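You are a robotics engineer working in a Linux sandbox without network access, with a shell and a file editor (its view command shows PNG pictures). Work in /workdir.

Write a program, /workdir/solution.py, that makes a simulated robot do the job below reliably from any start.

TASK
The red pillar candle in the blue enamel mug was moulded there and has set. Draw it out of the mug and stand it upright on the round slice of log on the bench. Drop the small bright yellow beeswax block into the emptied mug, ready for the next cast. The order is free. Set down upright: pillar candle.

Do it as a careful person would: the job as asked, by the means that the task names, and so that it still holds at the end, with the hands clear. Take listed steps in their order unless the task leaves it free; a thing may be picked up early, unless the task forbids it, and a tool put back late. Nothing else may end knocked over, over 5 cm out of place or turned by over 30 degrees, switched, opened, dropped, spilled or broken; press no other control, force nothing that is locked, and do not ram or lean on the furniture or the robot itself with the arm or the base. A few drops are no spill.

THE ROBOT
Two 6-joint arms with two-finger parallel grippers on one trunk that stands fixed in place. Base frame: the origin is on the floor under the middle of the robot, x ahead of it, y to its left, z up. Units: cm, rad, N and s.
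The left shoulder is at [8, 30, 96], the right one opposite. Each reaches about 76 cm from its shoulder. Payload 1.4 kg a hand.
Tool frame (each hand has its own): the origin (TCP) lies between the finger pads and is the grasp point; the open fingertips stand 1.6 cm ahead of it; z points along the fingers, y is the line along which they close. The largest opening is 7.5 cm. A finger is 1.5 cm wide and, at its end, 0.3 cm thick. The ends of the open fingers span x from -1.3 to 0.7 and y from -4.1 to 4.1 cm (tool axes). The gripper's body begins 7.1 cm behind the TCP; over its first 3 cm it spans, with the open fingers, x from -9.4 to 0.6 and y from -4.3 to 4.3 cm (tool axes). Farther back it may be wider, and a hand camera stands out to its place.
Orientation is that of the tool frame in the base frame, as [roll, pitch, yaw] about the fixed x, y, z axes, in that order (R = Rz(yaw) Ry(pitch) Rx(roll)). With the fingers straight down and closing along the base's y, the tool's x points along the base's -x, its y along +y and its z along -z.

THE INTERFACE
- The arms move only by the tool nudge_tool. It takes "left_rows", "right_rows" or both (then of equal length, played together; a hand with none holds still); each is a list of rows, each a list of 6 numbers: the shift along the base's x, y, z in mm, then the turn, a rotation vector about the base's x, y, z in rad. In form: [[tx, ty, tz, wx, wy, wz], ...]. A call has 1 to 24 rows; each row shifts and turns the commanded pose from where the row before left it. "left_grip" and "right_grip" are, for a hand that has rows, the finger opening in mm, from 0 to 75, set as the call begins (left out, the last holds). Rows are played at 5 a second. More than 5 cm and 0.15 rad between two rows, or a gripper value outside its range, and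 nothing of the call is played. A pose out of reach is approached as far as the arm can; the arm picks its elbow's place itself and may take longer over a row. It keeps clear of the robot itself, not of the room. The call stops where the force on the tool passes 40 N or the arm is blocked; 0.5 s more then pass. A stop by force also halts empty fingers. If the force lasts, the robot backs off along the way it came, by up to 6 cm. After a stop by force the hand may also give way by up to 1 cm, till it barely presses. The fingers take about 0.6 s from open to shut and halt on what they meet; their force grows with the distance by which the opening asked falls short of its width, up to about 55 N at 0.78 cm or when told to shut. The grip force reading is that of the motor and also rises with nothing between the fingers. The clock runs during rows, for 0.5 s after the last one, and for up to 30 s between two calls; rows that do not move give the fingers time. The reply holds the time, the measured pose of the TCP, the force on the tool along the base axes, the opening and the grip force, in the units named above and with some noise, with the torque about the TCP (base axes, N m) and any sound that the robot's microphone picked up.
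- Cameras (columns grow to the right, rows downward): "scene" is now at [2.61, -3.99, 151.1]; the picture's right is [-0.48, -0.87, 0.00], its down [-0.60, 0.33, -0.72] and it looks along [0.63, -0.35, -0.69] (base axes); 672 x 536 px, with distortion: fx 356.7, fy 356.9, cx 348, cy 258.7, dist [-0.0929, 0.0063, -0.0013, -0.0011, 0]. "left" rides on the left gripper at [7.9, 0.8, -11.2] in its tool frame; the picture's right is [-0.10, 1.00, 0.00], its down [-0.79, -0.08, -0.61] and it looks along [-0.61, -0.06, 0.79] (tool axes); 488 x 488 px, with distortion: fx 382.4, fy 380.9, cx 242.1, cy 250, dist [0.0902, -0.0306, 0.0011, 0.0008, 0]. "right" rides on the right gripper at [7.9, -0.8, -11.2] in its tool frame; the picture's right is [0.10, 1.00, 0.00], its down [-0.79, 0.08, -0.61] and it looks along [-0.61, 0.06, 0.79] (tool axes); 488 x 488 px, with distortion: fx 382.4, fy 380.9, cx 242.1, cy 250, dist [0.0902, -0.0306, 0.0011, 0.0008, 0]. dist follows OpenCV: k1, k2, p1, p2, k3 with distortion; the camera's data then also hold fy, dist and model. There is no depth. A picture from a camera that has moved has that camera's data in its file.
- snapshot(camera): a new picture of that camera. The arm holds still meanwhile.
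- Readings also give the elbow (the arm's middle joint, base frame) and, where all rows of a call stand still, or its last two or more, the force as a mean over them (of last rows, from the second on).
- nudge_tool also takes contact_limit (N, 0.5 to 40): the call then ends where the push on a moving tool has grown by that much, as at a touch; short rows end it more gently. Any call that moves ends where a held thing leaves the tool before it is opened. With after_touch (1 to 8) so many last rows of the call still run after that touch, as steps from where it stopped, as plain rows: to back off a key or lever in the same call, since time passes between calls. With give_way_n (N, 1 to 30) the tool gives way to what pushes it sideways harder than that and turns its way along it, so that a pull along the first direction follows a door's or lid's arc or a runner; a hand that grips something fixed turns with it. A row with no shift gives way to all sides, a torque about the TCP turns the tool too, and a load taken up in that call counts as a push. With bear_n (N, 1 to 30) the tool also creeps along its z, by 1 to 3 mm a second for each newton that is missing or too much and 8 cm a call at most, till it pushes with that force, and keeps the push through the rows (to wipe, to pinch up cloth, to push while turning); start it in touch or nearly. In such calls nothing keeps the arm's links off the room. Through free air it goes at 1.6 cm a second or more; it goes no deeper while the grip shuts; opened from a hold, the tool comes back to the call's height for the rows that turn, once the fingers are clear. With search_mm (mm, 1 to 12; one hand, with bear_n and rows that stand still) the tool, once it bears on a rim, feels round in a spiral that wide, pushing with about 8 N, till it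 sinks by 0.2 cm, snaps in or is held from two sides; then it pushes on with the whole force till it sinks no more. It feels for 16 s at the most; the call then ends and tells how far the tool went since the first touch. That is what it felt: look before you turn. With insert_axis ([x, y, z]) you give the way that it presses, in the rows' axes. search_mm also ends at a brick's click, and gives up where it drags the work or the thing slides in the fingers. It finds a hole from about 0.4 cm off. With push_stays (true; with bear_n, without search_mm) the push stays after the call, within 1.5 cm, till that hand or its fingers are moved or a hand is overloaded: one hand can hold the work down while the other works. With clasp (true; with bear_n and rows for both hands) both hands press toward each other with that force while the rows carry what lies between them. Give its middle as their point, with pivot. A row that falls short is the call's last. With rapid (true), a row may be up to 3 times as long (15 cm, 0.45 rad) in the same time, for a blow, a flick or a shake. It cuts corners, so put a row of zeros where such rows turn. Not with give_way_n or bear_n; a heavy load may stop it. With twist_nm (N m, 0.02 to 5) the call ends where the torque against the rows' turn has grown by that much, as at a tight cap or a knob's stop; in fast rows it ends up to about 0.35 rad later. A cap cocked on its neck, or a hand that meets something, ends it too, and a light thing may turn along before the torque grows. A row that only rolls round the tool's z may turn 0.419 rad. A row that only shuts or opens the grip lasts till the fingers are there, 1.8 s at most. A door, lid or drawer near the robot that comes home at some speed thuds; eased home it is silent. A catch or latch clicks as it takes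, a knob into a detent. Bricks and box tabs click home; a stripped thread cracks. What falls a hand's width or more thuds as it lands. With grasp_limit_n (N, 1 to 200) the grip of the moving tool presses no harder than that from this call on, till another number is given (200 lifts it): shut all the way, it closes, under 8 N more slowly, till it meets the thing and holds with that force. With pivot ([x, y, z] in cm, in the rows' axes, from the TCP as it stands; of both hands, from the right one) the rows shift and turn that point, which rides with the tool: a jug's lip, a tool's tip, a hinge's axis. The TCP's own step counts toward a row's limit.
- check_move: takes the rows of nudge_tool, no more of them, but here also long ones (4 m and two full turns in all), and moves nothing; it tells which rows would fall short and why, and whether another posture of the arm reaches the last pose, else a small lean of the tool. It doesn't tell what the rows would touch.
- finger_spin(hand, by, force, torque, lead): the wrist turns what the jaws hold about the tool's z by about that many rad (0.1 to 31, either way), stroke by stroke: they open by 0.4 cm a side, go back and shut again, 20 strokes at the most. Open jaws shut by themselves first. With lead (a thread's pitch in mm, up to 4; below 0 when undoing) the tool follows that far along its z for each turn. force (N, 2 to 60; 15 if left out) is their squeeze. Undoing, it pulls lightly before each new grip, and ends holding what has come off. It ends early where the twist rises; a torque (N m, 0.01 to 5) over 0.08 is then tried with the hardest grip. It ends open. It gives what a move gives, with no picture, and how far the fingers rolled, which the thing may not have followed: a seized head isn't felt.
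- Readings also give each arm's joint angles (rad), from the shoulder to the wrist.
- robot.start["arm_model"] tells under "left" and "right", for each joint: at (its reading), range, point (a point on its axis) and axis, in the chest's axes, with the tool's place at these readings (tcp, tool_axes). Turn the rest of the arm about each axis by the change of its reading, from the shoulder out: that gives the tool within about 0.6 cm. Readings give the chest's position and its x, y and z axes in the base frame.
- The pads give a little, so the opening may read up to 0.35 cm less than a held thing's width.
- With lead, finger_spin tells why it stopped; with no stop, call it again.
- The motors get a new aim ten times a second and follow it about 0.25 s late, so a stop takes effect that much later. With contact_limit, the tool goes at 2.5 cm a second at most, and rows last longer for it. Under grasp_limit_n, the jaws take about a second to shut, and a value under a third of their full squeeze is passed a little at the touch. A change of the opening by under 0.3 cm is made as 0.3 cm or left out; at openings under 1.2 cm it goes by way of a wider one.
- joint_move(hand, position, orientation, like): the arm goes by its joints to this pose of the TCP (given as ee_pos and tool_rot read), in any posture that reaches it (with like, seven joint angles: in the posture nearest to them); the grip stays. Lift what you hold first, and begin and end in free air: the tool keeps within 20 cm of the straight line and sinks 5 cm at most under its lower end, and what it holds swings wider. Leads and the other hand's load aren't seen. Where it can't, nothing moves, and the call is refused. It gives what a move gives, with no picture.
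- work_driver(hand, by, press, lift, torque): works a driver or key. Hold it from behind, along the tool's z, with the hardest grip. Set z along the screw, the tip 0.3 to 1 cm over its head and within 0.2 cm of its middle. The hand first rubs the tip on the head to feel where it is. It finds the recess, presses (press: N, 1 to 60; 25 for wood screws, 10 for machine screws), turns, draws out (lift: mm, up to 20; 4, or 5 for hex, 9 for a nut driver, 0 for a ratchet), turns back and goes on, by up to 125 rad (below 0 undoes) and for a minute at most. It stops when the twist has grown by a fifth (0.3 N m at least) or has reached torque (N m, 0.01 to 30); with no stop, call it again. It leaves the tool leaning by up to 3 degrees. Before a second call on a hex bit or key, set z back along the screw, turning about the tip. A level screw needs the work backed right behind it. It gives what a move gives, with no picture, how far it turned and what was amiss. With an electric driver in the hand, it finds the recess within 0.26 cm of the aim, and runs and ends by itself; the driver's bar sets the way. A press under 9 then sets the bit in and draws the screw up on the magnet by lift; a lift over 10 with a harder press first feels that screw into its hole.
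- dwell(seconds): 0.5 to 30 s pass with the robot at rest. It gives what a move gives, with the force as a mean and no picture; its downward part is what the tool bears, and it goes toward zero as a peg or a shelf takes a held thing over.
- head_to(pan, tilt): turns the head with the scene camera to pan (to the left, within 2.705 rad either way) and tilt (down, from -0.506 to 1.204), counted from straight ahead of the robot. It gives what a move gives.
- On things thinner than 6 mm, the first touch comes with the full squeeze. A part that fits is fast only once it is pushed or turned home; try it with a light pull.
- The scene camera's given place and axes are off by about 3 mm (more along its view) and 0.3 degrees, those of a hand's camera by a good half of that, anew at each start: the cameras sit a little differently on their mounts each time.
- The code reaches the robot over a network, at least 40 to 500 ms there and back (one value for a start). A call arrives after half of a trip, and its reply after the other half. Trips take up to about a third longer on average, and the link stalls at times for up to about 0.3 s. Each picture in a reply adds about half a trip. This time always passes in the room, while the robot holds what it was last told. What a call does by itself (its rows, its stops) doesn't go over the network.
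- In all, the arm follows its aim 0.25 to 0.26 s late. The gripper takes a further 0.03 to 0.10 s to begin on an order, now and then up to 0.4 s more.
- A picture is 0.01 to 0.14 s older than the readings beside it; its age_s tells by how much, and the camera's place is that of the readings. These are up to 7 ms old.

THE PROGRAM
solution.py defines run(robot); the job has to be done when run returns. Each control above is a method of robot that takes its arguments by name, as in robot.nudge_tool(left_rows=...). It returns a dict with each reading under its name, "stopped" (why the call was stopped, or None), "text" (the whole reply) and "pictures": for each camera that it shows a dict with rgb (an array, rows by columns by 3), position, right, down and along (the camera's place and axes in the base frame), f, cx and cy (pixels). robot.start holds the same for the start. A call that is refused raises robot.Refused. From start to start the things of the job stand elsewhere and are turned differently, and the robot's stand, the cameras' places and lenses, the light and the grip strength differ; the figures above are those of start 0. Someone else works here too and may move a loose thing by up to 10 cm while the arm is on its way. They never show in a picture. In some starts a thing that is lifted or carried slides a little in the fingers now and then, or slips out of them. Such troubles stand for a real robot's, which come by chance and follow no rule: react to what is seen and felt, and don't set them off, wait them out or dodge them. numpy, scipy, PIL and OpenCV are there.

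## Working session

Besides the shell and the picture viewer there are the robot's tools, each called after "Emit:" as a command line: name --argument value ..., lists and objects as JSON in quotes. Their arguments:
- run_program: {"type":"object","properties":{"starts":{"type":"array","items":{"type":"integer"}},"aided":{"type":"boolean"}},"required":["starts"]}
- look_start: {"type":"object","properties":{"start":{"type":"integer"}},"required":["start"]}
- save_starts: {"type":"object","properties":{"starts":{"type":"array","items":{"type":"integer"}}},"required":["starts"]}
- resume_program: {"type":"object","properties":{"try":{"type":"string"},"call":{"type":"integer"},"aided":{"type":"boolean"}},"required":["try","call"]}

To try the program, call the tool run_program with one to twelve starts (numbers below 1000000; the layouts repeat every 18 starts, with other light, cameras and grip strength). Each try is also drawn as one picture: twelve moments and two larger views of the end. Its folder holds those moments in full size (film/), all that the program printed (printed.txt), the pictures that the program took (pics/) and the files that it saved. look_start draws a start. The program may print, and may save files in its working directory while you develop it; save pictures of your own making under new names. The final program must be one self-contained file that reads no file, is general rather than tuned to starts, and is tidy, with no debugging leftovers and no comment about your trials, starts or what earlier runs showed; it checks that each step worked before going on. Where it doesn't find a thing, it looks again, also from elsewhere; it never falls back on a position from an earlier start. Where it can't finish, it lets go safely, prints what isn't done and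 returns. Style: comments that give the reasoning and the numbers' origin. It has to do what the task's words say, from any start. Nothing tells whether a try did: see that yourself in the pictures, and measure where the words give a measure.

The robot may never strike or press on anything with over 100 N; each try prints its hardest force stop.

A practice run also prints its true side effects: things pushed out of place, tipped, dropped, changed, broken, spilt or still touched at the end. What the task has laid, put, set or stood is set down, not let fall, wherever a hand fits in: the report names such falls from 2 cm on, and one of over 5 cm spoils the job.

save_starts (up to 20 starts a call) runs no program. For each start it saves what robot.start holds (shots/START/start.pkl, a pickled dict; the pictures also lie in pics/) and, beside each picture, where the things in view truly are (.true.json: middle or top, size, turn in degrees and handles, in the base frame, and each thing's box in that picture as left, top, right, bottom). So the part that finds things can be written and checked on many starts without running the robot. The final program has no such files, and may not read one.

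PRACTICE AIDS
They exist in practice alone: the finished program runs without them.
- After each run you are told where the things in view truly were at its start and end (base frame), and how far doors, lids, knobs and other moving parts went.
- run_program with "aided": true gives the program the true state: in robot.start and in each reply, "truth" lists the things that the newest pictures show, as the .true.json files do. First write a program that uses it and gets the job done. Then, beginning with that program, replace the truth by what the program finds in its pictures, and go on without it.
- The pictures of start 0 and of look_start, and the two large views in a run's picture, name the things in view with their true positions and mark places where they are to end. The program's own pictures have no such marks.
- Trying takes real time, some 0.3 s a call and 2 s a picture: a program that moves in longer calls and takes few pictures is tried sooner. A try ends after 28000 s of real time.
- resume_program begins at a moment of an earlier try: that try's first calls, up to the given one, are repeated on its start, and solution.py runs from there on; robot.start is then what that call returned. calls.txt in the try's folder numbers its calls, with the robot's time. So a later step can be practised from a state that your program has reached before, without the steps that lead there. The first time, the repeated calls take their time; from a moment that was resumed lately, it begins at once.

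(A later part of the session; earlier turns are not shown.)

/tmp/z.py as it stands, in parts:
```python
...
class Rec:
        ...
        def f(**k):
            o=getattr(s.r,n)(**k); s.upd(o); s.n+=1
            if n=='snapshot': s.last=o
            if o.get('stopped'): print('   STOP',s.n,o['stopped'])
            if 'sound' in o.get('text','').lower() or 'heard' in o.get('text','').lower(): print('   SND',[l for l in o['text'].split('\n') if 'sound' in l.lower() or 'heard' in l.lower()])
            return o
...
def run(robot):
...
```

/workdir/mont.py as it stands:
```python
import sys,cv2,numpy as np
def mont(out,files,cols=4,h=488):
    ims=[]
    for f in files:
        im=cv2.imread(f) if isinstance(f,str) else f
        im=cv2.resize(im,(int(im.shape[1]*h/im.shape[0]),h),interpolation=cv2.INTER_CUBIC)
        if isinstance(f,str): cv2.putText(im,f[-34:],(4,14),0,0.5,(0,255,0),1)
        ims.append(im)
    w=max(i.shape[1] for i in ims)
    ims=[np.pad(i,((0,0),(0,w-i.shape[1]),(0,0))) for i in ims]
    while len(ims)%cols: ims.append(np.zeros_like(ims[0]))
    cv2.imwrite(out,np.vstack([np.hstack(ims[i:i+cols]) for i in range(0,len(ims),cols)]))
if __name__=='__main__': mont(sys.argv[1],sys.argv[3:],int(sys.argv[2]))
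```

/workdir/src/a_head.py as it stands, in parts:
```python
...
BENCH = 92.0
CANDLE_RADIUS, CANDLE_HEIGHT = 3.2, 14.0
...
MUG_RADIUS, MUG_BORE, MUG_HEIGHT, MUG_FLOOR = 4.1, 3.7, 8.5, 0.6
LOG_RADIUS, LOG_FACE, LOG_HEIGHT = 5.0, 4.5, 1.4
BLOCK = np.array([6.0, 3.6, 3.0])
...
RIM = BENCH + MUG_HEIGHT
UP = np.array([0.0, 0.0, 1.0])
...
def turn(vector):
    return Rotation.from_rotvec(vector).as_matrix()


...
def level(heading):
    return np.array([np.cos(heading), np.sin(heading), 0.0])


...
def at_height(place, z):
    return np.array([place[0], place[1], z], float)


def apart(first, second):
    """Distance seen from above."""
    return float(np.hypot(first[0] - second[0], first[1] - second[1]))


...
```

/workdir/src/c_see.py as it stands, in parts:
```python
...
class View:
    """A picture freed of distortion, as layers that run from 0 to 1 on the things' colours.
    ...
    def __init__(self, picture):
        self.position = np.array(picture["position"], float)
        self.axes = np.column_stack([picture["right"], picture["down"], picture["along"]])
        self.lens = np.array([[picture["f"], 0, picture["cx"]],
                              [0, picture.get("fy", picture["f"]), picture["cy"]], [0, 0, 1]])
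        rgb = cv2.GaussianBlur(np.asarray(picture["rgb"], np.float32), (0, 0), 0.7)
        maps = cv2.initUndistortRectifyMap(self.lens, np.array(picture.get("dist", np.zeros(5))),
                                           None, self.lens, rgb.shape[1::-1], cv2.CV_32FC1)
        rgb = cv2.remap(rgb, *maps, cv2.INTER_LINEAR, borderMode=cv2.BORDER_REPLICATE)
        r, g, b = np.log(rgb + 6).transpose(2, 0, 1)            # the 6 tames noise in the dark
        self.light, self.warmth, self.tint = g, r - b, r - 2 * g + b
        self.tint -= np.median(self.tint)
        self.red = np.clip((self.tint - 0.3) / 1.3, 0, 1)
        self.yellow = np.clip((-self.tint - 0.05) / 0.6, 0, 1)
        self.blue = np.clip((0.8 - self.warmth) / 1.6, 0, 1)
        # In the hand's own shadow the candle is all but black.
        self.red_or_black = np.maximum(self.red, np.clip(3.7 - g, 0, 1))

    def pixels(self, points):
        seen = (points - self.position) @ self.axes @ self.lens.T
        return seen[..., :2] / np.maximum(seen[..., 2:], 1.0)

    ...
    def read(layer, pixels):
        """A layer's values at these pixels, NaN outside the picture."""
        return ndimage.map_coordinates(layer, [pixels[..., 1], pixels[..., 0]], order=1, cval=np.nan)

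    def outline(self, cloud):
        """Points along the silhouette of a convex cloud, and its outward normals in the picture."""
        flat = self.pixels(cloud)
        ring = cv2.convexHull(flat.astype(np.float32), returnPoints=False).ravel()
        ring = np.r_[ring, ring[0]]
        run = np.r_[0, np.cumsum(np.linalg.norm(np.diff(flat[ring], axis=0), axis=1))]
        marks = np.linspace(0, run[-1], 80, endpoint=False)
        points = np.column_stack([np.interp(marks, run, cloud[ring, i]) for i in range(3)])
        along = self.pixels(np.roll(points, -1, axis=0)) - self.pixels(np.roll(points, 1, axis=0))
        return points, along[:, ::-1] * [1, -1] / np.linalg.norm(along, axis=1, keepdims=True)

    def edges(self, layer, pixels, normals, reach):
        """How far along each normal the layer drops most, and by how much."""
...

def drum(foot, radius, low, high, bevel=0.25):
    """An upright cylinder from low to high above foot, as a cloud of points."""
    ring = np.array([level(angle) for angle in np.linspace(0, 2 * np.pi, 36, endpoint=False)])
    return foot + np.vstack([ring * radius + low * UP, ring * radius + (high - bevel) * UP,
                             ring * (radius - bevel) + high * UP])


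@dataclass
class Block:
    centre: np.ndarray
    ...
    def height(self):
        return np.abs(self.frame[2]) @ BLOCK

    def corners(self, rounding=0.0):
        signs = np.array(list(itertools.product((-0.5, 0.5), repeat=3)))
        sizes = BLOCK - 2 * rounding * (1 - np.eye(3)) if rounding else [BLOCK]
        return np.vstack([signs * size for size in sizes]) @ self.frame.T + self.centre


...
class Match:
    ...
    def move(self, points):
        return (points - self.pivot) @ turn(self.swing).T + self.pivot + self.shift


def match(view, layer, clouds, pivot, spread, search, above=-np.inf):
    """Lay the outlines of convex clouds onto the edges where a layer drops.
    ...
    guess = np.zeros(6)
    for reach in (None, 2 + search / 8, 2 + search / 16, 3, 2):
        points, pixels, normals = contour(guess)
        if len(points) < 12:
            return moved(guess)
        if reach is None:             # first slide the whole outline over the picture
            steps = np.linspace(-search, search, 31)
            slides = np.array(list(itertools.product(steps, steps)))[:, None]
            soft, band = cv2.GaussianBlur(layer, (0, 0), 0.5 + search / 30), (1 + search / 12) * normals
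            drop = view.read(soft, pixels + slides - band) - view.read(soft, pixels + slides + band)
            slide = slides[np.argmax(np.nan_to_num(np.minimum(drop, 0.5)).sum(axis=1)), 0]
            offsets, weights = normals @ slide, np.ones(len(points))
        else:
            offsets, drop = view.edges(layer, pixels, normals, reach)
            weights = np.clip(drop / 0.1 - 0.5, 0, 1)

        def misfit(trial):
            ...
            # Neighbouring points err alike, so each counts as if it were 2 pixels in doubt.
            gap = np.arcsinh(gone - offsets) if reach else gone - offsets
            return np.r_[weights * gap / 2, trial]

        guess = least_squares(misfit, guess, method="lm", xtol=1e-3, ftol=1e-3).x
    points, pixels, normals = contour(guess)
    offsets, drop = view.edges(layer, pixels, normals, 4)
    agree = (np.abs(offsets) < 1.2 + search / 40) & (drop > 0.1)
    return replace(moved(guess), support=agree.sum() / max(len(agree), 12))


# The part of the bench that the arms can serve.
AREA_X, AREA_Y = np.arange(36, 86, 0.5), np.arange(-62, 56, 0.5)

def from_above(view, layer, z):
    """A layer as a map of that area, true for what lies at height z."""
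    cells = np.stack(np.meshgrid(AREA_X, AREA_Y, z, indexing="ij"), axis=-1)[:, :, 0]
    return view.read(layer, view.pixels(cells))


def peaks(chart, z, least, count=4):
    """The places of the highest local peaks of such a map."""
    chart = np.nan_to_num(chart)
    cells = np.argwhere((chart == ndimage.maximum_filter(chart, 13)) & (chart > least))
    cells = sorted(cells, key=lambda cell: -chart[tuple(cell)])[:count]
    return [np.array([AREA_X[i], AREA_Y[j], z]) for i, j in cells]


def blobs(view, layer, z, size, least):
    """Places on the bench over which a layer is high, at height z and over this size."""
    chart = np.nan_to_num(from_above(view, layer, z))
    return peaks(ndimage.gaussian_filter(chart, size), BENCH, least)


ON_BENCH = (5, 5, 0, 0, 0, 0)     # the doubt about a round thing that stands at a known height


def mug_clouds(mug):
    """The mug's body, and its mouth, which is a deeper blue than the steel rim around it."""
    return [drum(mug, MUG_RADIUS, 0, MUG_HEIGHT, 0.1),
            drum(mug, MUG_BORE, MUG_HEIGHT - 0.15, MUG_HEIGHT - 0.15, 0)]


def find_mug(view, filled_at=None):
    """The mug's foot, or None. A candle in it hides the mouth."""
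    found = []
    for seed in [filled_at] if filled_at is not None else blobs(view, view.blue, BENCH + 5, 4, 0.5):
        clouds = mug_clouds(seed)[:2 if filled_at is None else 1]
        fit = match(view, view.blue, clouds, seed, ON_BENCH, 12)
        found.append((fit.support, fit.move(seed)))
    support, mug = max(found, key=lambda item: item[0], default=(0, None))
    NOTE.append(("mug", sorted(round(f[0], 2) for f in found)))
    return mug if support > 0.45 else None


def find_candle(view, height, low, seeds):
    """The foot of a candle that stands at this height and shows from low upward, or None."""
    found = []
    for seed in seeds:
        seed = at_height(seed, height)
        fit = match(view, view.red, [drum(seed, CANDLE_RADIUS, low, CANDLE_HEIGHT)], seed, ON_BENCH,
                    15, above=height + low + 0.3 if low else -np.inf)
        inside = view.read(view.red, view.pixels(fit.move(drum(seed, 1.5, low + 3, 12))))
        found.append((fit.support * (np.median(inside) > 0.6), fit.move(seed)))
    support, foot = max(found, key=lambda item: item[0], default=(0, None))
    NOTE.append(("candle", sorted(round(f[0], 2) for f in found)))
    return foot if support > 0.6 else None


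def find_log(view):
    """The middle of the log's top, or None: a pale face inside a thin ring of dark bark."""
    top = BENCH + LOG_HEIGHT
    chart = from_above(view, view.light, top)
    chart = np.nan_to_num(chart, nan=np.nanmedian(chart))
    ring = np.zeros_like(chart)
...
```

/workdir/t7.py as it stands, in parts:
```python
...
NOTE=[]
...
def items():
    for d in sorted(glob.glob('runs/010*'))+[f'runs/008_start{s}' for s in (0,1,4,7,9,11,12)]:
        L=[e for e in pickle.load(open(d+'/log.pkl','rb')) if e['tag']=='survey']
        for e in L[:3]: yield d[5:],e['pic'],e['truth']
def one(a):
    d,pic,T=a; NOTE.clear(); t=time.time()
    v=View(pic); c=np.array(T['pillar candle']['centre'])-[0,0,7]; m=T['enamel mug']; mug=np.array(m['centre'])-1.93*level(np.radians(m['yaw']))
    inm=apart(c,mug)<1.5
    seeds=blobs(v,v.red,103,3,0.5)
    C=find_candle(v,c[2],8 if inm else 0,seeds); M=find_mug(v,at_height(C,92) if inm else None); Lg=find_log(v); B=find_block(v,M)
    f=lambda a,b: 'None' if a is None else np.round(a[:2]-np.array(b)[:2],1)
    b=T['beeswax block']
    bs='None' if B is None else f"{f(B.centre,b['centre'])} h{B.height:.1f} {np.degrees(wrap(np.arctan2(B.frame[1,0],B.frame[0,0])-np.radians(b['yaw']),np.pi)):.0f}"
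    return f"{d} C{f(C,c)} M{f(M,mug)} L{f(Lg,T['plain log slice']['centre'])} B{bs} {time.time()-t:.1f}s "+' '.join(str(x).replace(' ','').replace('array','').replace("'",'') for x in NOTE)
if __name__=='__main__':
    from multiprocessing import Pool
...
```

```bash
cd /workdir; python3 - <<'E'
s=open('src/c_see.py').read()
a=s.index('def drum('); b=s.index('@dataclass\nclass Block')
s=s[:a]+'''def hoop(centre, radius):
    return centre + radius * np.array([level(angle) for angle in np.arange(36) * np.pi / 18])


def candle_cloud(foot, low=0.0, taper=0.0):
    """The candle from low upward; its top edge is rounded by 0.25 cm."""
    return np.vstack([hoop(foot + low * UP, CANDLE_RADIUS - taper),
                      hoop(foot + (CANDLE_HEIGHT - 0.25) * UP, CANDLE_RADIUS),
                      hoop(foot + CANDLE_HEIGHT * UP, CANDLE_RADIUS - 0.25)])


def mug_clouds(foot):
    """The mug's tapering body, and its mouth, which is a deeper blue than the steel rim."""
    rim = foot + MUG_HEIGHT * UP
    return [np.vstack([hoop(foot, MUG_RADIUS - 0.8), hoop(rim, MUG_RADIUS)]), hoop(rim, MUG_BORE)]


'''+s[b:]
a=s.index('ON_BENCH = ')
s=s[:a]+'''ON_BENCH = (5, 5, 0, 0, 0, 0)     # the doubt about a round thing that stands at a known height


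def best_of(found, least):
    """From pairs of support and thing, the thing with the best support if that is enough."""
    NOTE.append(sorted(round(float(f[0]), 2) for f in found)[-3:])
    support, thing = max(found, key=lambda pair: pair[0], default=(0, None))
    return thing if support > least else None


def find_empty_mug(view):
    """The foot of the mug, if no candle stands in it."""
    found = []
    for seed in blobs(view, view.blue, BENCH + 5, 4, 0.45):
        fit = match(view, view.blue, mug_clouds(seed), seed, ON_BENCH, 12)
        mouth = hoop(fit.move(seed) + MUG_HEIGHT * UP, 2.5)
        if view.level_of(view.blue, mouth) > 0.7:
            found.append((fit.support, fit.move(seed)))
    return best_of(found, 0.5)


def find_candle(view, height, in_mug=False):
    """The foot of the candle, if it stands upright at this height."""
    low = RIM - height if in_mug else 0.0
    found = []
    for seed in blobs(view, view.red, BENCH + 10, 3, 0.5):
        seed = at_height(seed, height)
        # Against the pale wood, blur eats 0.45 cm off the dark foot.
        fit = match(view, view.red, [candle_cloud(seed, low, 0 if in_mug else 0.45)], seed, ON_BENCH,
                    15, above=RIM + 0.3 if in_mug else -np.inf)
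        foot = fit.move(seed)
        below = view.level_of(view.blue, hoop(at_height(foot, BENCH + 1.5), 2))
        if view.level_of(view.red, hoop(foot + 11 * UP, 2)) > 0.6 and (below > 0.35) == in_mug:
            found.append((fit.support, foot))
    return best_of(found, 0.6)


def find_log(view):
    """The middle of the log's top: a pale face inside a thin ring of dark bark."""
    top = BENCH + LOG_HEIGHT
    chart = from_above(view, view.light, top)
    chart = np.nan_to_num(chart, nan=np.nanmedian(chart))
    ring = np.zeros_like(chart)
    for way in hoop(np.zeros(3), 1 / CELL):
        face, bark, beyond = (ndimage.shift(chart, -radius * way[:2], order=1, mode="nearest")
                              for radius in (LOG_FACE - 0.6, LOG_RADIUS - 0.1, LOG_RADIUS + 2))
        ring += np.clip(np.minimum(face, beyond + 0.1) - bark, -0.2, 0.3) / 36
    pale = np.clip(view.light - np.median(chart) + 1, 0, 1.3) * (np.abs(view.tint) < 0.4)
    found = []
    for seed in peaks(ring, top, 0.05, 3):
        fit = match(view, pale, [hoop(seed, LOG_FACE)], seed, ON_BENCH, 2)
        found.append((fit.support, fit.move(seed)))
    NOTE.append(np.round(sorted(ring[ring == ndimage.maximum_filter(ring, 13)])[-2:], 2).tolist())
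    return best_of(found, 0.45)


def find_block(view):
    """The block where it lies on the bench, on any of its faces."""
    bench_light = np.nanmedian(from_above(view, view.light, BENCH)[AREA_X > 55])
    found = []
    for seed in blobs(view, view.yellow, BENCH + 1.5, 2.5, 0.35, count=10):
        # Brass and the cupboard's varnish have the same hue, but are darker than the bench.
        if view.level_of(view.light, hoop(seed + 2.5 * UP, 0.8)) < bench_light - 0.15:
            continue
        for tip, doubt in (([0, 0, 0], 0), ([np.pi / 2, 0, 0], 0.03), ([0, np.pi / 2, 0], 0.05)):
            for yaw in np.arange(4) * np.pi / 4:
                block = Block(seed, turn(yaw * UP) @ turn(tip))
                block.centre = seed + block.height / 2 * UP
                fit = match(view, view.yellow, [block.corners(0.25)], block.centre,
                            (5, 5, 0, 0, 0, 1), 6)
                found.append((fit.support - doubt,
                              Block(fit.move(block.centre), turn(fit.swing) @ block.frame)))
    return best_of(found, 0.6)
'''
s=s.replace('''    def outline(self, cloud):''','''    def level_of(self, layer, points):
        """A layer's usual value where these points appear."""
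        return np.median(np.nan_to_num(self.read(layer, self.pixels(points))))

    def outline(self, cloud):''')
s=s.replace("AREA_X, AREA_Y = np.arange(36, 86, 0.5), np.arange(-62, 56, 0.5)","CELL = 0.5\nAREA_X, AREA_Y = np.arange(36, 86, CELL), np.arange(-62, 56, CELL)")
s=s.replace("def peaks(chart, z, least, count=4):","def peaks(chart, z, least, count):").replace("def blobs(view, layer, z, size, least):","def blobs(view, layer, z, size, least, count=4):").replace("size), BENCH, least)","size), BENCH, least, count)")
open('src/c_see.py','w').write(s)
s=open('t7.py').read()
s=s.replace("""    seeds=blobs(v,v.red,103,3,0.5)
    C=find_candle(v,c[2],8 if inm else 0,seeds); M=find_mug(v,at_height(C,92) if inm else None); Lg=find_log(v); B=find_block(v,M)""","    M=find_empty_mug(v); C=find_candle(v,c[2],M is None); Lg=find_log(v); B=find_block(v)")
open('t7.py','w').write(s)
E
OMP_NUM_THREADS=1 python3 t7.py 2
```

```text
010_start10 C[-0.3 -0.1] MNone L[-0.5 -0.1] B[-0.1 -0.5] h3.0 1 0.9s [0.24] [0.85,0.85] [0.11999999731779099,0.20000000298023224] [0.35,0.4,0.64] [0.97,1.0,1.0]
010_start10 C[ 0. -0.] M[ 0.1 -0.2] L[-0.5 -0.1] BNone 0.5s [0.26,0.76,0.76] [1.0,1.0] [0.11999999731779099,0.12999999523162842] [0.39,0.45,0.69] []
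010_start13 C[1.1 0. ] M[ 1.1 -0.2] L[ 0.5 -0.2] B[ 0.9 -0.3] h3.0 -1 0.6s [0.92] [1.0,1.0] [0.15000000596046448,0.15000000596046448] [0.35,0.38,0.6] [0.9,0.97,0.97]
010_start14 C[0.1 0.4] MNone L[-0.   0.3] B[0.5 0.3] h3.0 0 1.0s [0.31] [0.87,0.87] [0.12999999523162842,0.18000000715255737] [0.2,0.39,0.64] [0.91,0.97,0.97]
010_start14 C[0.5 0.4] M[0.7 0.4] L[-0.   0.3] BNone 0.5s [0.31,0.74,0.74] [1.0,1.0] [0.12999999523162842,0.14000000059604645] [0.36,0.53,0.66] []
010_start15 C[0.3 0.1] M[0.5 0.1] L[-0.2  0.2] B[0.4 0. ] h3.0 1 0.7s [0.22,0.91] [1.0,1.0] [0.11999999731779099,0.14000000059604645] [0.36,0.4,0.61] [0.97,1.0,1.0]
010_start2 C[ 0.9 -0.4] M[ 1.2 -0.5] L[ 0.8 -0.4] B[ 1.1 -0.6] h3.0 -1 0.9s [0.25,0.87] [1.0] [0.14000000059604645,0.18000000715255737] [0.35,0.44,0.69] [0.87,1.0,1.0]
010_start5 C[ 0.4 -0.1] MNone L[0.2 0. ] B[ 0.6 -0.2] h3.0 -0 1.1s [0.29] [0.96,0.96] [0.11999999731779099,0.1599999964237213] [0.33,0.36,0.79] [0.97,1.0,1.0]
010_start5 C[0.7 0. ] M[ 0.9 -0. ] L[0.1 0. ] BNone 0.2s [0.29,0.86,0.86] [1.0,1.0] [0.11999999731779099,0.1599999964237213] [0.35,0.36,0.68] []
010_start6 C[ 0.2 -0.1] M[ 0.3 -0.1] L[-0.2 -0.2] B[ 0.4 -0.3] h3.0 -0 0.4s [0.28,0.89] [1.0] [0.09000000357627869,0.12999999523162842] [0.1,0.46,0.64] [0.9,1.0,1.0]
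010_start8 C[-0.2  0.1] MNone L[-0. -0.] B[ 0.2 -0. ] h3.0 -1 1.1s [0.31] [0.87,0.87] [0.11999999731779099,0.18000000715255737] [0.29,0.36,0.82] [0.97,1.0,1.0]
010_start8 C[0.5 0.1] M[ 0.2 -0. ] L[-0.2 -0. ] B[ 0.2 -0. ] h3.0 -1 0.9s [0.3,0.94] [0.96,0.96] [0.10999999940395355,0.11999999731779099] [0.36,0.36,0.6] [0.97,1.0,1.0]
008_start0 C[1.1 0. ] M[0.9 0. ] L[0.3 0.1] B[ 0.9 -0.1] h3.0 2 1.3s [0.26,0.94] [0.96,0.96] [0.10999999940395355,0.14000000059604645] [0.35,0.42,0.68] [0.9,0.96,0.96]
008_start1 C[ 0.4 -0.1] MNone L[-0.1 -0.2] B[ 0.5 -0.3] h3.0 -1 0.7s [] [0.93,0.93] [0.14000000059604645,0.15000000596046448] [0.36,0.36,0.61] [0.97,1.0,1.0]
008_start7 C[-0.2 -0.2] MNone L[-0.3 -0.4] B[ 0.4 -0.4] h3.0 -0 0.4s [0.21] [0.83,0.83] [0.12999999523162842,0.25] [0.16,0.35,0.61] [0.96,1.0,1.0]
008_start7 C[ 0.2 -0.3] M[ 0.3 -0.3] L[-0.3 -0.5] B[ 0.4 -0.4] h3.0 -1 0.4s [0.21,0.87] [0.91,0.94] [0.12999999523162842,0.14000000059604645] [0.23,0.41,0.62] [0.96,1.0,1.0]
008_start9 C[0.6 0.2] M[0.8 0. ] L[ -5.9 -52.8] B[ 0.7 -0.1] h3.0 -1 1.2s [0.26,0.86] [1.0,1.0] [0.09000000357627869,0.12999999523162842] [0.36,0.4,0.53] [0.97,1.0,1.0]
008_start11 C[-0.7  0.2] MNone L[-0.6 -0. ] B[-0.   0.1] h3.0 0 0.5s [0.25] [0.83,0.83] [0.10999999940395355,0.18000000715255737] [0.38,0.41,0.64] [0.97,1.0,1.0]
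008_start11 C[0.1 0. ] M[0.  0.1] L[-0.5  0. ] B[-0.   0.1] h3.0 0 0.4s [0.26,0.86] [0.78,0.78] [0.10999999940395355,0.12999999523162842] [0.38,0.38,0.68] [0.97,1.0,1.0]
008_start12 C[0.4 0.3] M[0.5 0.3] L[0.2 0.2] B[0.3 0.2] h3.0 -3 0.4s [0.23,0.82] [1.0] [0.09000000357627869,0.11999999731779099] [0.31,0.42,0.62] [1.0,1.0,1.0]
```

```bash
cd /workdir; cat > t8.py <<'E'
from t7 import *
from mont import mont
its=list(items()); A=[];B=[];C=[]
for k in (0,1,4,9,16,19,24,32,35,38):
    d,pic,T=its[k]; v=View(pic); lg=T['plain log slice']['centre']
    i,j=int((lg[0]-36)*2),int((lg[1]+62)*2)
    def crop(l): return cv2.resize(np.nan_to_num(from_above(v,l,93.4))[i-20:i+20,j-20:j+20][::-1,::-1].astype(np.float32),(160,160),interpolation=cv2.INTER_CUBIC)
    g=v.light; rb=v.warmth; bl=(v.tint+2*g-rb)/2
    for o,l,sc in ((A,g,1.2),(B,bl,1.6),(C,-rb,1.0)):
        c=crop(l); c=(c-np.median(c))/sc+.5
        o.append(cv2.applyColorMap((np.clip(c,0,1)*255).astype(np.uint8),cv2.COLORMAP_TURBO))
mont('pics/z.png',A+B+C,10,160)
E
python3 t8.py
```

```text
(no output)
```

View /workdir/pics/z.png

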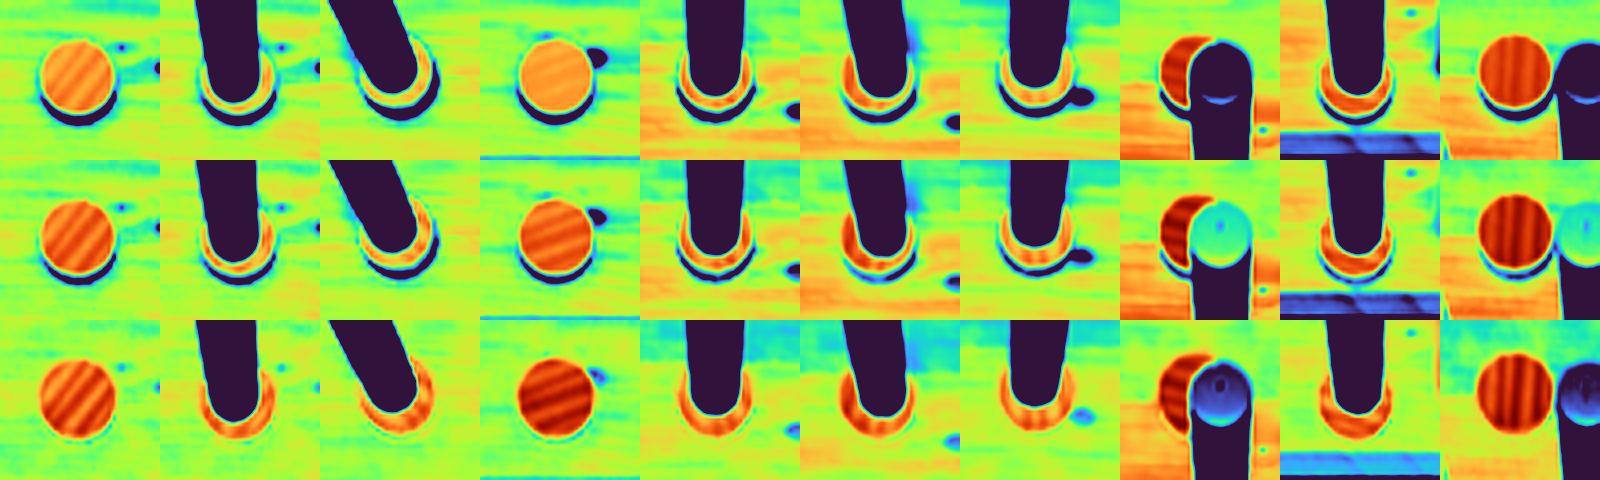

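```bash
cd /workdir; python3 - <<'E'
s=open('src/c_see.py').read()
a=s.index('def find_log('); b=s.index('def find_block(')
s=s[:a]+'''def find_log(view):
    """The middle of the log's top: a wooden disc that is paler than its bark and the bench."""
    top = BENCH + LOG_HEIGHT
    wooden = (np.abs(view.tint) < 0.35) & (view.warmth > on_bench(view, view.warmth) - 0.7)
    paleness = np.clip(view.pale - on_bench(view, view.pale), -0.6, 1)
    chart, wood = (np.nan_to_num(from_above(view, layer, top)) for layer in (paleness, 1.0 * wooden))
    disc = np.zeros_like(chart)
    for way in hoop(np.zeros(3), 1 / CELL):
        def at(radius, source=chart):
            return ndimage.shift(source, -radius * way[:2], order=1, mode="nearest")
        face = at(LOG_FACE - 0.7)
        paler = np.minimum(face - at(LOG_RADIUS + 0.3), face - at(LOG_RADIUS + 2))
        disc += np.clip(np.minimum(paler, face + 0.3), -0.05, 0.25) * at(LOG_FACE - 0.7, wood) / 36
    found = []
    for seed in peaks(disc, top, 0.06, 2):
        fit = match(view, np.where(wooden, paleness, -0.6), [hoop(seed, LOG_FACE)], seed, ON_BENCH, 2)
        found.append((fit.support, fit.move(seed)))
    NOTE.append(np.round(sorted(disc[disc == ndimage.maximum_filter(disc, 13)])[-2:], 2).tolist())
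    return best_of(found, 0.45)


'''+s[b:]
s=s.replace("        self.light, self.warmth, self.tint = g, r - b, r - 2 * g + b","        self.light, self.pale, self.warmth, self.tint = g, b, r - b, r - 2 * g + b")
s=s.replace('''def peaks(''','''def on_bench(view, layer):
    """A layer's usual value on the bench top, which fills most of the area's far part."""
    return np.nanmedian(from_above(view, layer, BENCH)[AREA_X > 56])


def peaks(''')
s=s.replace("    bench_light = np.nanmedian(from_above(view, view.light, BENCH)[AREA_X > 55])\n","    bench_light = on_bench(view, view.light)\n")
open('src/c_see.py','w').write(s)
E
sed -i 's/LOG_FACE, LOG_HEIGHT = 5.0, 4.5, 1.4/LOG_FACE, LOG_HEIGHT = 5.0, 4.7, 1.4/' src/a_head.py
cat > t8.py <<'E'
from t7 import *
its=list(items())
for s in range(36):
    st=pickle.load(open(f'shots/{s}/start.pkl','rb')); T={t['name']:t for t in json.load(open(f'shots/{s}/pics/000_scene.true.json'))['things']}
    if 'plain log slice' in T: its.append((f's{s}',st['pictures']['scene'],T))
o=[]
for d,pic,T in its:
    NOTE.clear(); L=find_log(View(pic)); e=np.full(2,np.nan) if L is None else L[:2]-T['plain log slice']['centre'][:2]
    o.append([*e,*NOTE[0],max(NOTE[1],default=0)])
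    if not np.abs(e).max()<1.2 or NOTE[0][1]<0.12 or NOTE[0][0]>0.075 or len(NOTE[1])>1: print(d,e,np.round(NOTE[0],2),NOTE[1])
o=np.array(o); print(len(o),np.nanmean(o,0),np.nanstd(o,0),np.nanmin(o,0),np.nanmax(o,0))
E
OMP_NUM_THREADS=1 python3 t8.py
```

```text
010_start10 [-0.2  -0.06] [0.11 0.25] [0.34, 1.0]
010_start10 [-0.21 -0.05] [0.11 0.14] [0.36, 0.7]
010_start10 [-0.21 -0.05] [0.1  0.15] [0.41, 0.7]
010_start13 [ 0.91 -0.06] [0.1  0.25] [0.23, 1.0]
010_start13 [ 0.9  -0.07] [0.1  0.14] [0.29, 0.7]
010_start13 [ 0.9  -0.07] [0.1  0.14] [0.29, 0.7]
010_start14 [0.31 0.35] [0.25 0.25] [1.0, 1.0]
010_start14 [0.31 0.33] [0.1  0.15] [0.51, 0.7]
010_start14 [0.31 0.33] [0.1  0.15] [0.47, 0.71]
010_start15 [0.08 0.13] [0.25 0.25] [1.0, 1.0]
010_start15 [0.1  0.12] [0.13 0.16] [0.49, 0.72]
010_start2 [ 0.92 -0.41] [0.25 0.25] [1.0, 1.0]
010_start2 [ 0.93 -0.41] [0.25 0.25] [1.0, 1.0]
010_start2 [ 0.91 -0.41] [0.1  0.17] [0.59, 0.7]
010_start5 [0.38 0.02] [0.25 0.25] [1.0, 1.0]
010_start5 [0.38 0.03] [0.14 0.16] [0.26, 0.7]
010_start5 [0.38 0.03] [0.14 0.16] [0.28, 0.69]
010_start6 [-0.05 -0.16] [0.25 0.25] [1.0, 1.0]
010_start6 [-0.04 -0.19] [0.25 0.25] [1.0, 1.0]
010_start6 [-0.04 -0.17] [0.09 0.14] [0.42, 0.71]
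010_start8 [ 0.08 -0.03] [0.25 0.25] [1.0, 1.0]
010_start8 [0.06 0.01] [0.14 0.23] [0.33, 0.95]
010_start8 [nan nan] [0.14 0.14] [0.3, 0.36]
008_start0 [0.58 0.1 ] [0.25 0.25] [1.0, 1.0]
008_start0 [0.53 0.12] [0.14 0.15] [0.3, 0.71]
008_start0 [0.54 0.12] [0.14 0.15] [0.31, 0.71]
008_start1 [ 0.14 -0.16] [0.25 0.25] [1.0, 1.0]
008_start4 [0.41 0.07] [0.25 0.25] [1.0, 1.0]
008_start7 [-0.01 -0.4 ] [0.1  0.25] [0.31, 1.0]
008_start7 [ 0.03 -0.39] [0.1  0.15] [0.34, 0.7]
008_start7 [ 0.02 -0.39] [0.1  0.15] [0.34, 0.7]
008_start9 [0.56 0.16] [0.25 0.25] [1.0, 1.0]
008_start9 [0.59 0.11] [0.13 0.14] [0.3, 0.55]
008_start9 [0.57 0.15] [0.13 0.16] [0.29, 0.71]
008_start11 [-0.32 -0.01] [0.25 0.25] [1.0, 1.0]
008_start11 [-0.29 -0.02] [0.14 0.15] [0.33, 0.7]
008_start11 [-0.29 -0.01] [0.14 0.15] [0.34, 0.7]
008_start12 [0.33 0.24] [0.25 0.25] [1.0, 1.0]
008_start12 [0.33 0.23] [0.25 0.25] [1.0, 1.0]
008_start12 [0.34 0.25] [0.08 0.15] [0.45, 0.71]
s0 [ 0.55 -0.06] [0.25 0.25] [1.0, 1.0]
s1 [ 0.45 -0.09] [0.25 0.25] [1.0, 1.0]
s2 [ 0.95 -0.2 ] [0.25 0.25] [1.0, 1.0]
s3 [0.07 0.92] [0.13 0.25] [0.28, 1.0]
s4 [0.5  0.16] [0.25 0.25] [1.0, 1.0]
s5 [ 0.22 -0.03] [0.25 0.25] [1.0, 1.0]
s6 [-0.09 -0.21] [0.25 0.25] [1.0, 1.0]
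s7 [ 0.12 -0.42] [0.13 0.25] [0.23, 1.0]
s8 [0.14 0.04] [0.25 0.25] [1.0, 1.0]
s9 [0.52 0.08] [0.25 0.25] [1.0, 1.0]
s10 [-0.04 -0.04] [0.25 0.25] [1.0, 1.0]
s11 [-0.42 -0.01] [0.12 0.25] [0.28, 1.0]
s12 [0.37 0.09] [0.25 0.25] [1.0, 1.0]
s13 [ 0.86 -0.04] [0.25 0.25] [0.99, 0.99]
s14 [0.15 0.39] [0.25 0.25] [1.0, 1.0]
s15 [0.11 0.15] [0.25 0.25] [1.0, 1.0]
s16 [-0.42  0.29] [0.25 0.25] [1.0, 1.0]
s17 [0.39 0.07] [0.25 0.25] [1.0, 1.0]
s18 [ 0.2 -0.1] [0.25 0.25] [1.0, 1.0]
s19 [ 0.01 -0.39] [0.25 0.25] [1.0, 1.0]
s20 [0.28 0.27] [0.25 0.25] [1.0, 1.0]
s21 [-0.62  0.58] [0.13 0.25] [0.21, 1.0]
s22 [0.75 0.34] [0.25 0.25] [1.0, 1.0]
s23 [-0.32 -0.43] [0.13 0.25] [0.25, 1.0]
s24 [0.08 0.32] [0.25 0.25] [1.0, 1.0]
s25 [-0.12 -0.56] [0.14 0.25] [0.19, 1.0]
s26 [0.31 0.01] [0.12 0.25] [0.25, 1.0]
s27 [-0.18 -0.42] [0.25 0.25] [1.0, 1.0]
s28 [-0.41  0.01] [0.14 0.25] [0.24, 1.0]
s29 [-0.29  0.09] [0.25 0.25] [1.0, 1.0]
s30 [-0.4   0.19] [0.25 0.25] [1.0, 1.0]
s31 [0.67 0.1 ] [0.25 0.25] [0.99, 0.99]
s32 [ 0.12 -0.11] [0.25 0.25] [1.0, 1.0]
s33 [ 0.66 -0.17] [0.16 0.25] [0.44, 1.0]
s34 [0.88 0.22] [0.25 0.25] [1.0, 1.0]
s35 [ 0.3  -0.28] [0.25 0.25] [1.0, 1.0]
76 [0.23 0.   0.19 0.22 0.91] [0.39 0.25 0.07 0.04 0.15] [-0.62 -0.56  0.08  0.14  0.36] [0.95 0.92 0.25 0.25 1.  ]
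```

```bash
cd /workdir; python3 - <<'E'
s=open('src/c_see.py').read()
s=s.replace("peaks(disc, top, 0.06, 2)","peaks(disc, top, 0.06, 6)").replace("np.where(wooden, paleness, -0.6), [hoop","np.where(wooden, paleness, np.nan), [hoop")
s=s.replace("""    NOTE.append(np.round(sorted(disc[disc == ndimage.maximum_filter(disc, 13)])[-2:], 2).tolist())
    return best_of(found, 0.45)""","    return best_of(found, 0.6)")
s=s.replace("marks = np.linspace(0, run[-1], 80, endpoint=False)","marks = np.linspace(0, run[-1], int(np.clip(run[-1] / 6, 80, 240)), endpoint=False)")
s=s.replace("agree.sum() / max(len(agree), 12)","agree.sum() / max(len(agree), 35)")
s=s.replace("soft, band = cv2.GaussianBlur(layer, (0, 0), 0.5 + search / 30), (1 + search / 12) * normals","soft = cv2.GaussianBlur(np.nan_to_num(layer), (0, 0), 0.5 + search / 30)\n            band = (1 + search / 12) * normals")
open('src/c_see.py','w').write(s)
s=open('t8.py').read()
s=s[:s.index('    o.append')]+"""    o.append([*e,max(NOTE[0],default=0)])
    if not np.abs(e).max()<1.2 or max(NOTE[0])<0.75 or any(0.5<x<0.7 for x in NOTE[0]): print(d,e,NOTE[0])
o=np.array(o); print(len(o),np.nanmean(o,0),np.nanstd(o,0),np.nanmin(o,0),np.nanmax(o,0))
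"""
open('t8.py','w').write(s)
E
OMP_NUM_THREADS=1 python3 t8.py
cat > t9.py <<'E'
from t7 import *
SP=(0.8,0.8,0.6,0.07,0.07,0.07)
def one(d):
    out=[]
    for e in pickle.load(open(d+'/log.pkl','rb')):
        if e['tag']!=sys.argv[1]: continue
        T=e['truth']; v=View(e['pic']); tcp,fr=e['pose']
        c=np.array(T['pillar candle']['centre'])-[0,0,7]; m=T['enamel mug']; mug=at_height(np.array(m['centre'])-1.93*level(np.radians(m['yaw'])),92)
        if e['tag']=='candle':
            inm=apart(c,mug)<1.5; low=RIM-c[2] if inm else 4
            f=match(v,v.red,[candle_cloud(c,low)],tcp,SP,70,above=c[2]+low+1.5); ref=c+11*UP
        elif e['tag']=='block':
            b=T['beeswax block']; B=Block(np.array(b['centre']),turn(np.radians(b['yaw'])*UP)); ref=B.centre
            f=match(v,v.yellow,[B.corners(0.25)],tcp,SP,70)
        else:
            f=match(v,v.blue,mug_clouds(mug),tcp,SP,70); ref=mug+8.5*UP
        out.append(f"{np.round(f.move(ref)-ref,1)}{np.round(np.degrees(fr.T@f.swing)).astype(int)} {f.support:.2f}".replace('  ',' ').replace('[ ','['))
    return d[5:]+' '+' | '.join(out[:3])
if __name__=='__main__':
    from multiprocessing import Pool
    with Pool(2) as p:
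        for o in p.map(one,sorted(glob.glob('runs/010*'))+[f'runs/008_start{s}' for s in (0,1,4,7,9,11,12)]): print(o)
E
for t in candle block 'mug far'; do OMP_NUM_THREADS=1 python3 t9.py "$t"; done
```

```text
010_start14 [0.31 0.33] [0.42, 0.51, 0.98]
010_start15 [0.1  0.14] [0.46, 0.66, 0.98]
010_start2 [ 0.91 -0.41] [0.55, 0.86, 0.98]
008_start11 [-0.29 -0.02] [0.36, 0.53, 0.95]
008_start11 [-0.29 -0.01] [0.35, 0.56, 0.95]
008_start12 [0.34 0.26] [0.53, 0.85, 1.0]
s1 [ 0.45 -0.09] [0.68, 1.0, 1.0]
76 [0.23 0.   0.99] [0.39 0.25 0.01] [-0.62 -0.55  0.93] [0.95 0.92 1.  ]
010_start10 [1.8 0.5 -1.4][1 4 -1] 1.00 | [1.7 0.1 -1. ][1 3 0] 1.00 | [1.6 0.1 -0.9][1 1 -1] 0.98
010_start13 [1.7 -0.3 -1.5][-1 2 -1] 1.00 | [1.6 -0.2 -1.2][-1 1 -1] 0.94 | [1.5 -0.3 -1. ][0 2 -2] 0.98
010_start14 [0.3 0.8 1. ][-2 -3 5] 1.00 | [-0.  0.5 0.9][-2 -3 5] 0.98 | [-0.  0.4 0.8][-1 -1 5] 0.97
010_start15 [0.2 0.6 3.4][-1 -10 -1] 1.00 | [-0.2 0.4 2.9][-1 -6 -1] 0.92 | [0. 0.3 2.7][-1 -5 -2] 0.89
010_start2 [1.3 0.4 -0.8][0 2 3] 1.00 | [0.9 0.5 -0.7][-1 3 3] 1.00 | [0.9 0.4 -0.6][0 0 3] 0.98
010_start5 [1.8 0.1 -0.7][0 0 -1] 1.00 | [1.5 -0. -0.5][0 0 -1] 0.96 | [1.5 0. -0.3][1 -1 -1] 1.00
010_start6 [1. 0.8 1.7][0 -5 -4] 1.00 | [0.6 0.6 1.5][1 -4 -3] 0.92 | [0.6 0.6 1.4][2 -4 -3] 0.93
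010_start8 [0.7 -0.6 1.6][0 -6 3] 1.00 | [0.5 -0.5 1.5][0 -5 3] 0.98 | [0.4 -0.4 1.5][0 -3 3] 1.00
008_start0 [1.  0.3 -1.1][0 3 -1] 1.00 | [1.1 0.1 -0.8][1 4 -1] 1.00 | [1.  0. -0.7][1 0 -1] 1.00
008_start1 [1.4 -0.1 -0.9][-1 4 -3] 1.00 | [1.3 0.2 -0.8][-1 2 -3] 1.00 | [1.4 0.3 -0.6][-1 2 -3] 1.00
008_start4 [-0.  0.5 1.9][-1 -5 4] 1.00 | [-0.3 0.  1.7][0 -5 4] 1.00 | [-0.3 -0.  1.7][-1 -2 4] 0.98
008_start7 [1.4 0.2 -0.9][1 3 0] 1.00 | [1.2 0.1 -0.6][1 2 0] 1.00 | [0.9 -0.1 -0.6][1 2 -1] 0.98
008_start9 [1. 0.1 1.8][-1 -5 3] 0.92 | [0.3 -0.  1.5][-1 -5 3] 0.92 | [0.4 -0.1 1.4][0 -4 3] 0.93
008_start11 [0.7 0.9 1.8][-1 -6 -1] 0.92 | [0.4 0.8 1.5][0 -4 -1] 0.92 | [0.4 0.8 1.5][1 -6 -1] 1.00
008_start12 [1.5 0.8 0.4][0 -1 0] 0.96 | [1. 0.7 0.4][-1 -2 -1] 1.00 | [1. 0.7 0.4][-1 -2 0] 0.98
010_start10 [0.4 0.7 -0.9][-2 0 -2] 1.00 | [0.5 0.7 -0.9][-2 -1 -2] 1.00 | [0.5 0.5 -0.6][-1 0 -1] 1.00
010_start13 [0.4 0.5 0.2][0 -2 -1] 1.00 | [0.3 0.3 0.2][0 -1 -1] 1.00 | [0.1 0.1 0.3][1 -1 -1] 0.69
010_start14 [0.6 0.6 0.4][-2 -2 5] 0.99 | [0.6 0.5 0.2][-2 -2 5] 0.97 | [0.3 0.4 0.2][-2 -1 5] 0.96
010_start15 [1.6 0.1 1.4][1 -6 -2] 1.00
010_start2 [0.5 0.1 -0.7][2 1 3] 1.00 | [0.5 0. -0.6][2 1 3] 1.00 | [0.4 0.2 -0.4][2 2 3] 0.94
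010_start5 [0.6 0.4 -1.1][3 0 -1] 1.00 | [0.6 0.4 -0.9][1 1 -1] 1.00 | [0.6 0.4 -0.8][-1 -1 -1] 0.98
010_start6 
010_start8 [0.5 0.3 0.1][2 -2 1] 0.99 | [0.3 0.3 0.2][2 -2 1] 1.00 | [0.1 0.2 0.2][2 -1 1] 1.00
008_start0 [-0.3 0.3 -0.3][-1 0 -2] 1.00 | [-0.1 0. -0.2][0 1 -2] 1.00 | [-0. -0. -0.2][1 2 -2] 0.97
008_start1 
008_start4 
008_start7 
008_start9 [0.6 0.1 0. ][3 -2 3] 0.96 | [0.3 -0.1 0.3][3 -1 4] 1.00 | [0.1 -0.2 0.2][2 -3 4] 1.00
008_start11 
008_start12 [0.5 0.7 -0.4][0 -3 -1] 1.00 | [0.5 0.8 -0.4][0 -2 -1] 1.00 | [0.4 0.7 -0.3][0 -2 -1] 0.95
010_start10 [-0.1 -0.3 -0.8][0 0 1] 0.85
010_start13 [-0.7 -0.1 1.1][0 -2 0] 0.88
010_start14 [-0.2 0.8 -0.6][-2 6 0] 0.52
010_start15 
010_start2 [0.1 0.2 -0.6][-1 1 4] 0.85
010_start5 [0.3 -0.3 -1.6][1 8 1] 0.54
010_start6 
010_start8 [0.4 -2.6 -0.7][6 8 -4] 0.29
008_start0 [-0.4 -0.1 -1.2][0 10 0] 0.79
008_start1 
008_start4 
008_start7 
008_start9 [-0.8 -0. -1.4][-1 10 1] 0.47
008_start11 
008_start12 [-0.3 0.3 0.5][-1 -1 2] 0.88
```

```bash
cd /workdir; cat > t10.py <<'E'
from t7 import *
SP=(1.5,1,1.5,0.07,0.07,0.07)
res={}
for d in sorted(glob.glob('runs/010*'))+[f'runs/008_start{s}' for s in (0,1,4,7,9,11,12)]:
    k={}
    for e in pickle.load(open(d+'/log.pkl','rb')):
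        if e['tag'] not in('candle','block'): continue
        i=k[e['tag']]=k.get(e['tag'],-1)+1
        if i>2: continue
        T=e['truth']; v=View(e['pic']); tcp,fr=e['pose']
        c=np.array(T['pillar candle']['centre'])-[0,0,7]
        if e['tag']=='candle':
            cl=candle_cloud(c,7.9); lay=v.red; lin=-np.exp(v.light)/100; ab=102
        else:
            b=T['beeswax block']; cl=Block(np.array(b['centre']),turn(np.radians(b['yaw'])*UP)).corners(0.25); lay=v.yellow; lin=-np.exp(v.pale)/60; ab=0
        f=match(v,lay,[cl],tcp,SP,70,above=ab)
        p,n=v.outline(f.move(cl)); ok=p[:,2]-f.shift[2]>ab
        o,h=v.edges(lin,v.pixels(p[ok]),n[ok],4)
        res.setdefault((e['tag'],i),[]).append(np.median(o[h>0.12]) if (h>0.12).sum()>10 else np.nan)
for k,v in res.items(): print(k,np.round(v,1),np.nanmean(v))
E
OMP_NUM_THREADS=1 python3 t10.py
```

```text
('candle', 0) [1.2 1.4 0.8 1.3 2.1 1.3 1.1 1.1 1.  0.1 1.5 1.2 1.6 0.3 2.2] 1.19536304273431
('candle', 1) [ 2.7  0.7  1.5  1.4 -0.5  1.5  1.3  1.1  2.9  1.2  1.4  2.8  1.6  1.   1.9] 1.504487766867354
('candle', 2) [1.9 1.3 1.7 3.8 1.3 2.  2.3 1.7 1.9 1.3 1.8 1.4 3.3 2.  2.2] 1.9860941578980136
('block', 0) [0.7 0.7 1.4 0.6 0.5 0.6 0.5 1.5 0.7 1.1] 0.8108942759463297
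('block', 1) [0.8 0.6 0.5 0.5 0.1 0.5 1.2 0.3 0.8] 0.5915734789280837
('block', 2) [ 0.6 -0.2  0.3 -0.   0.5  0.4  0.6  0.2  1. ] 0.38583821869922325
```

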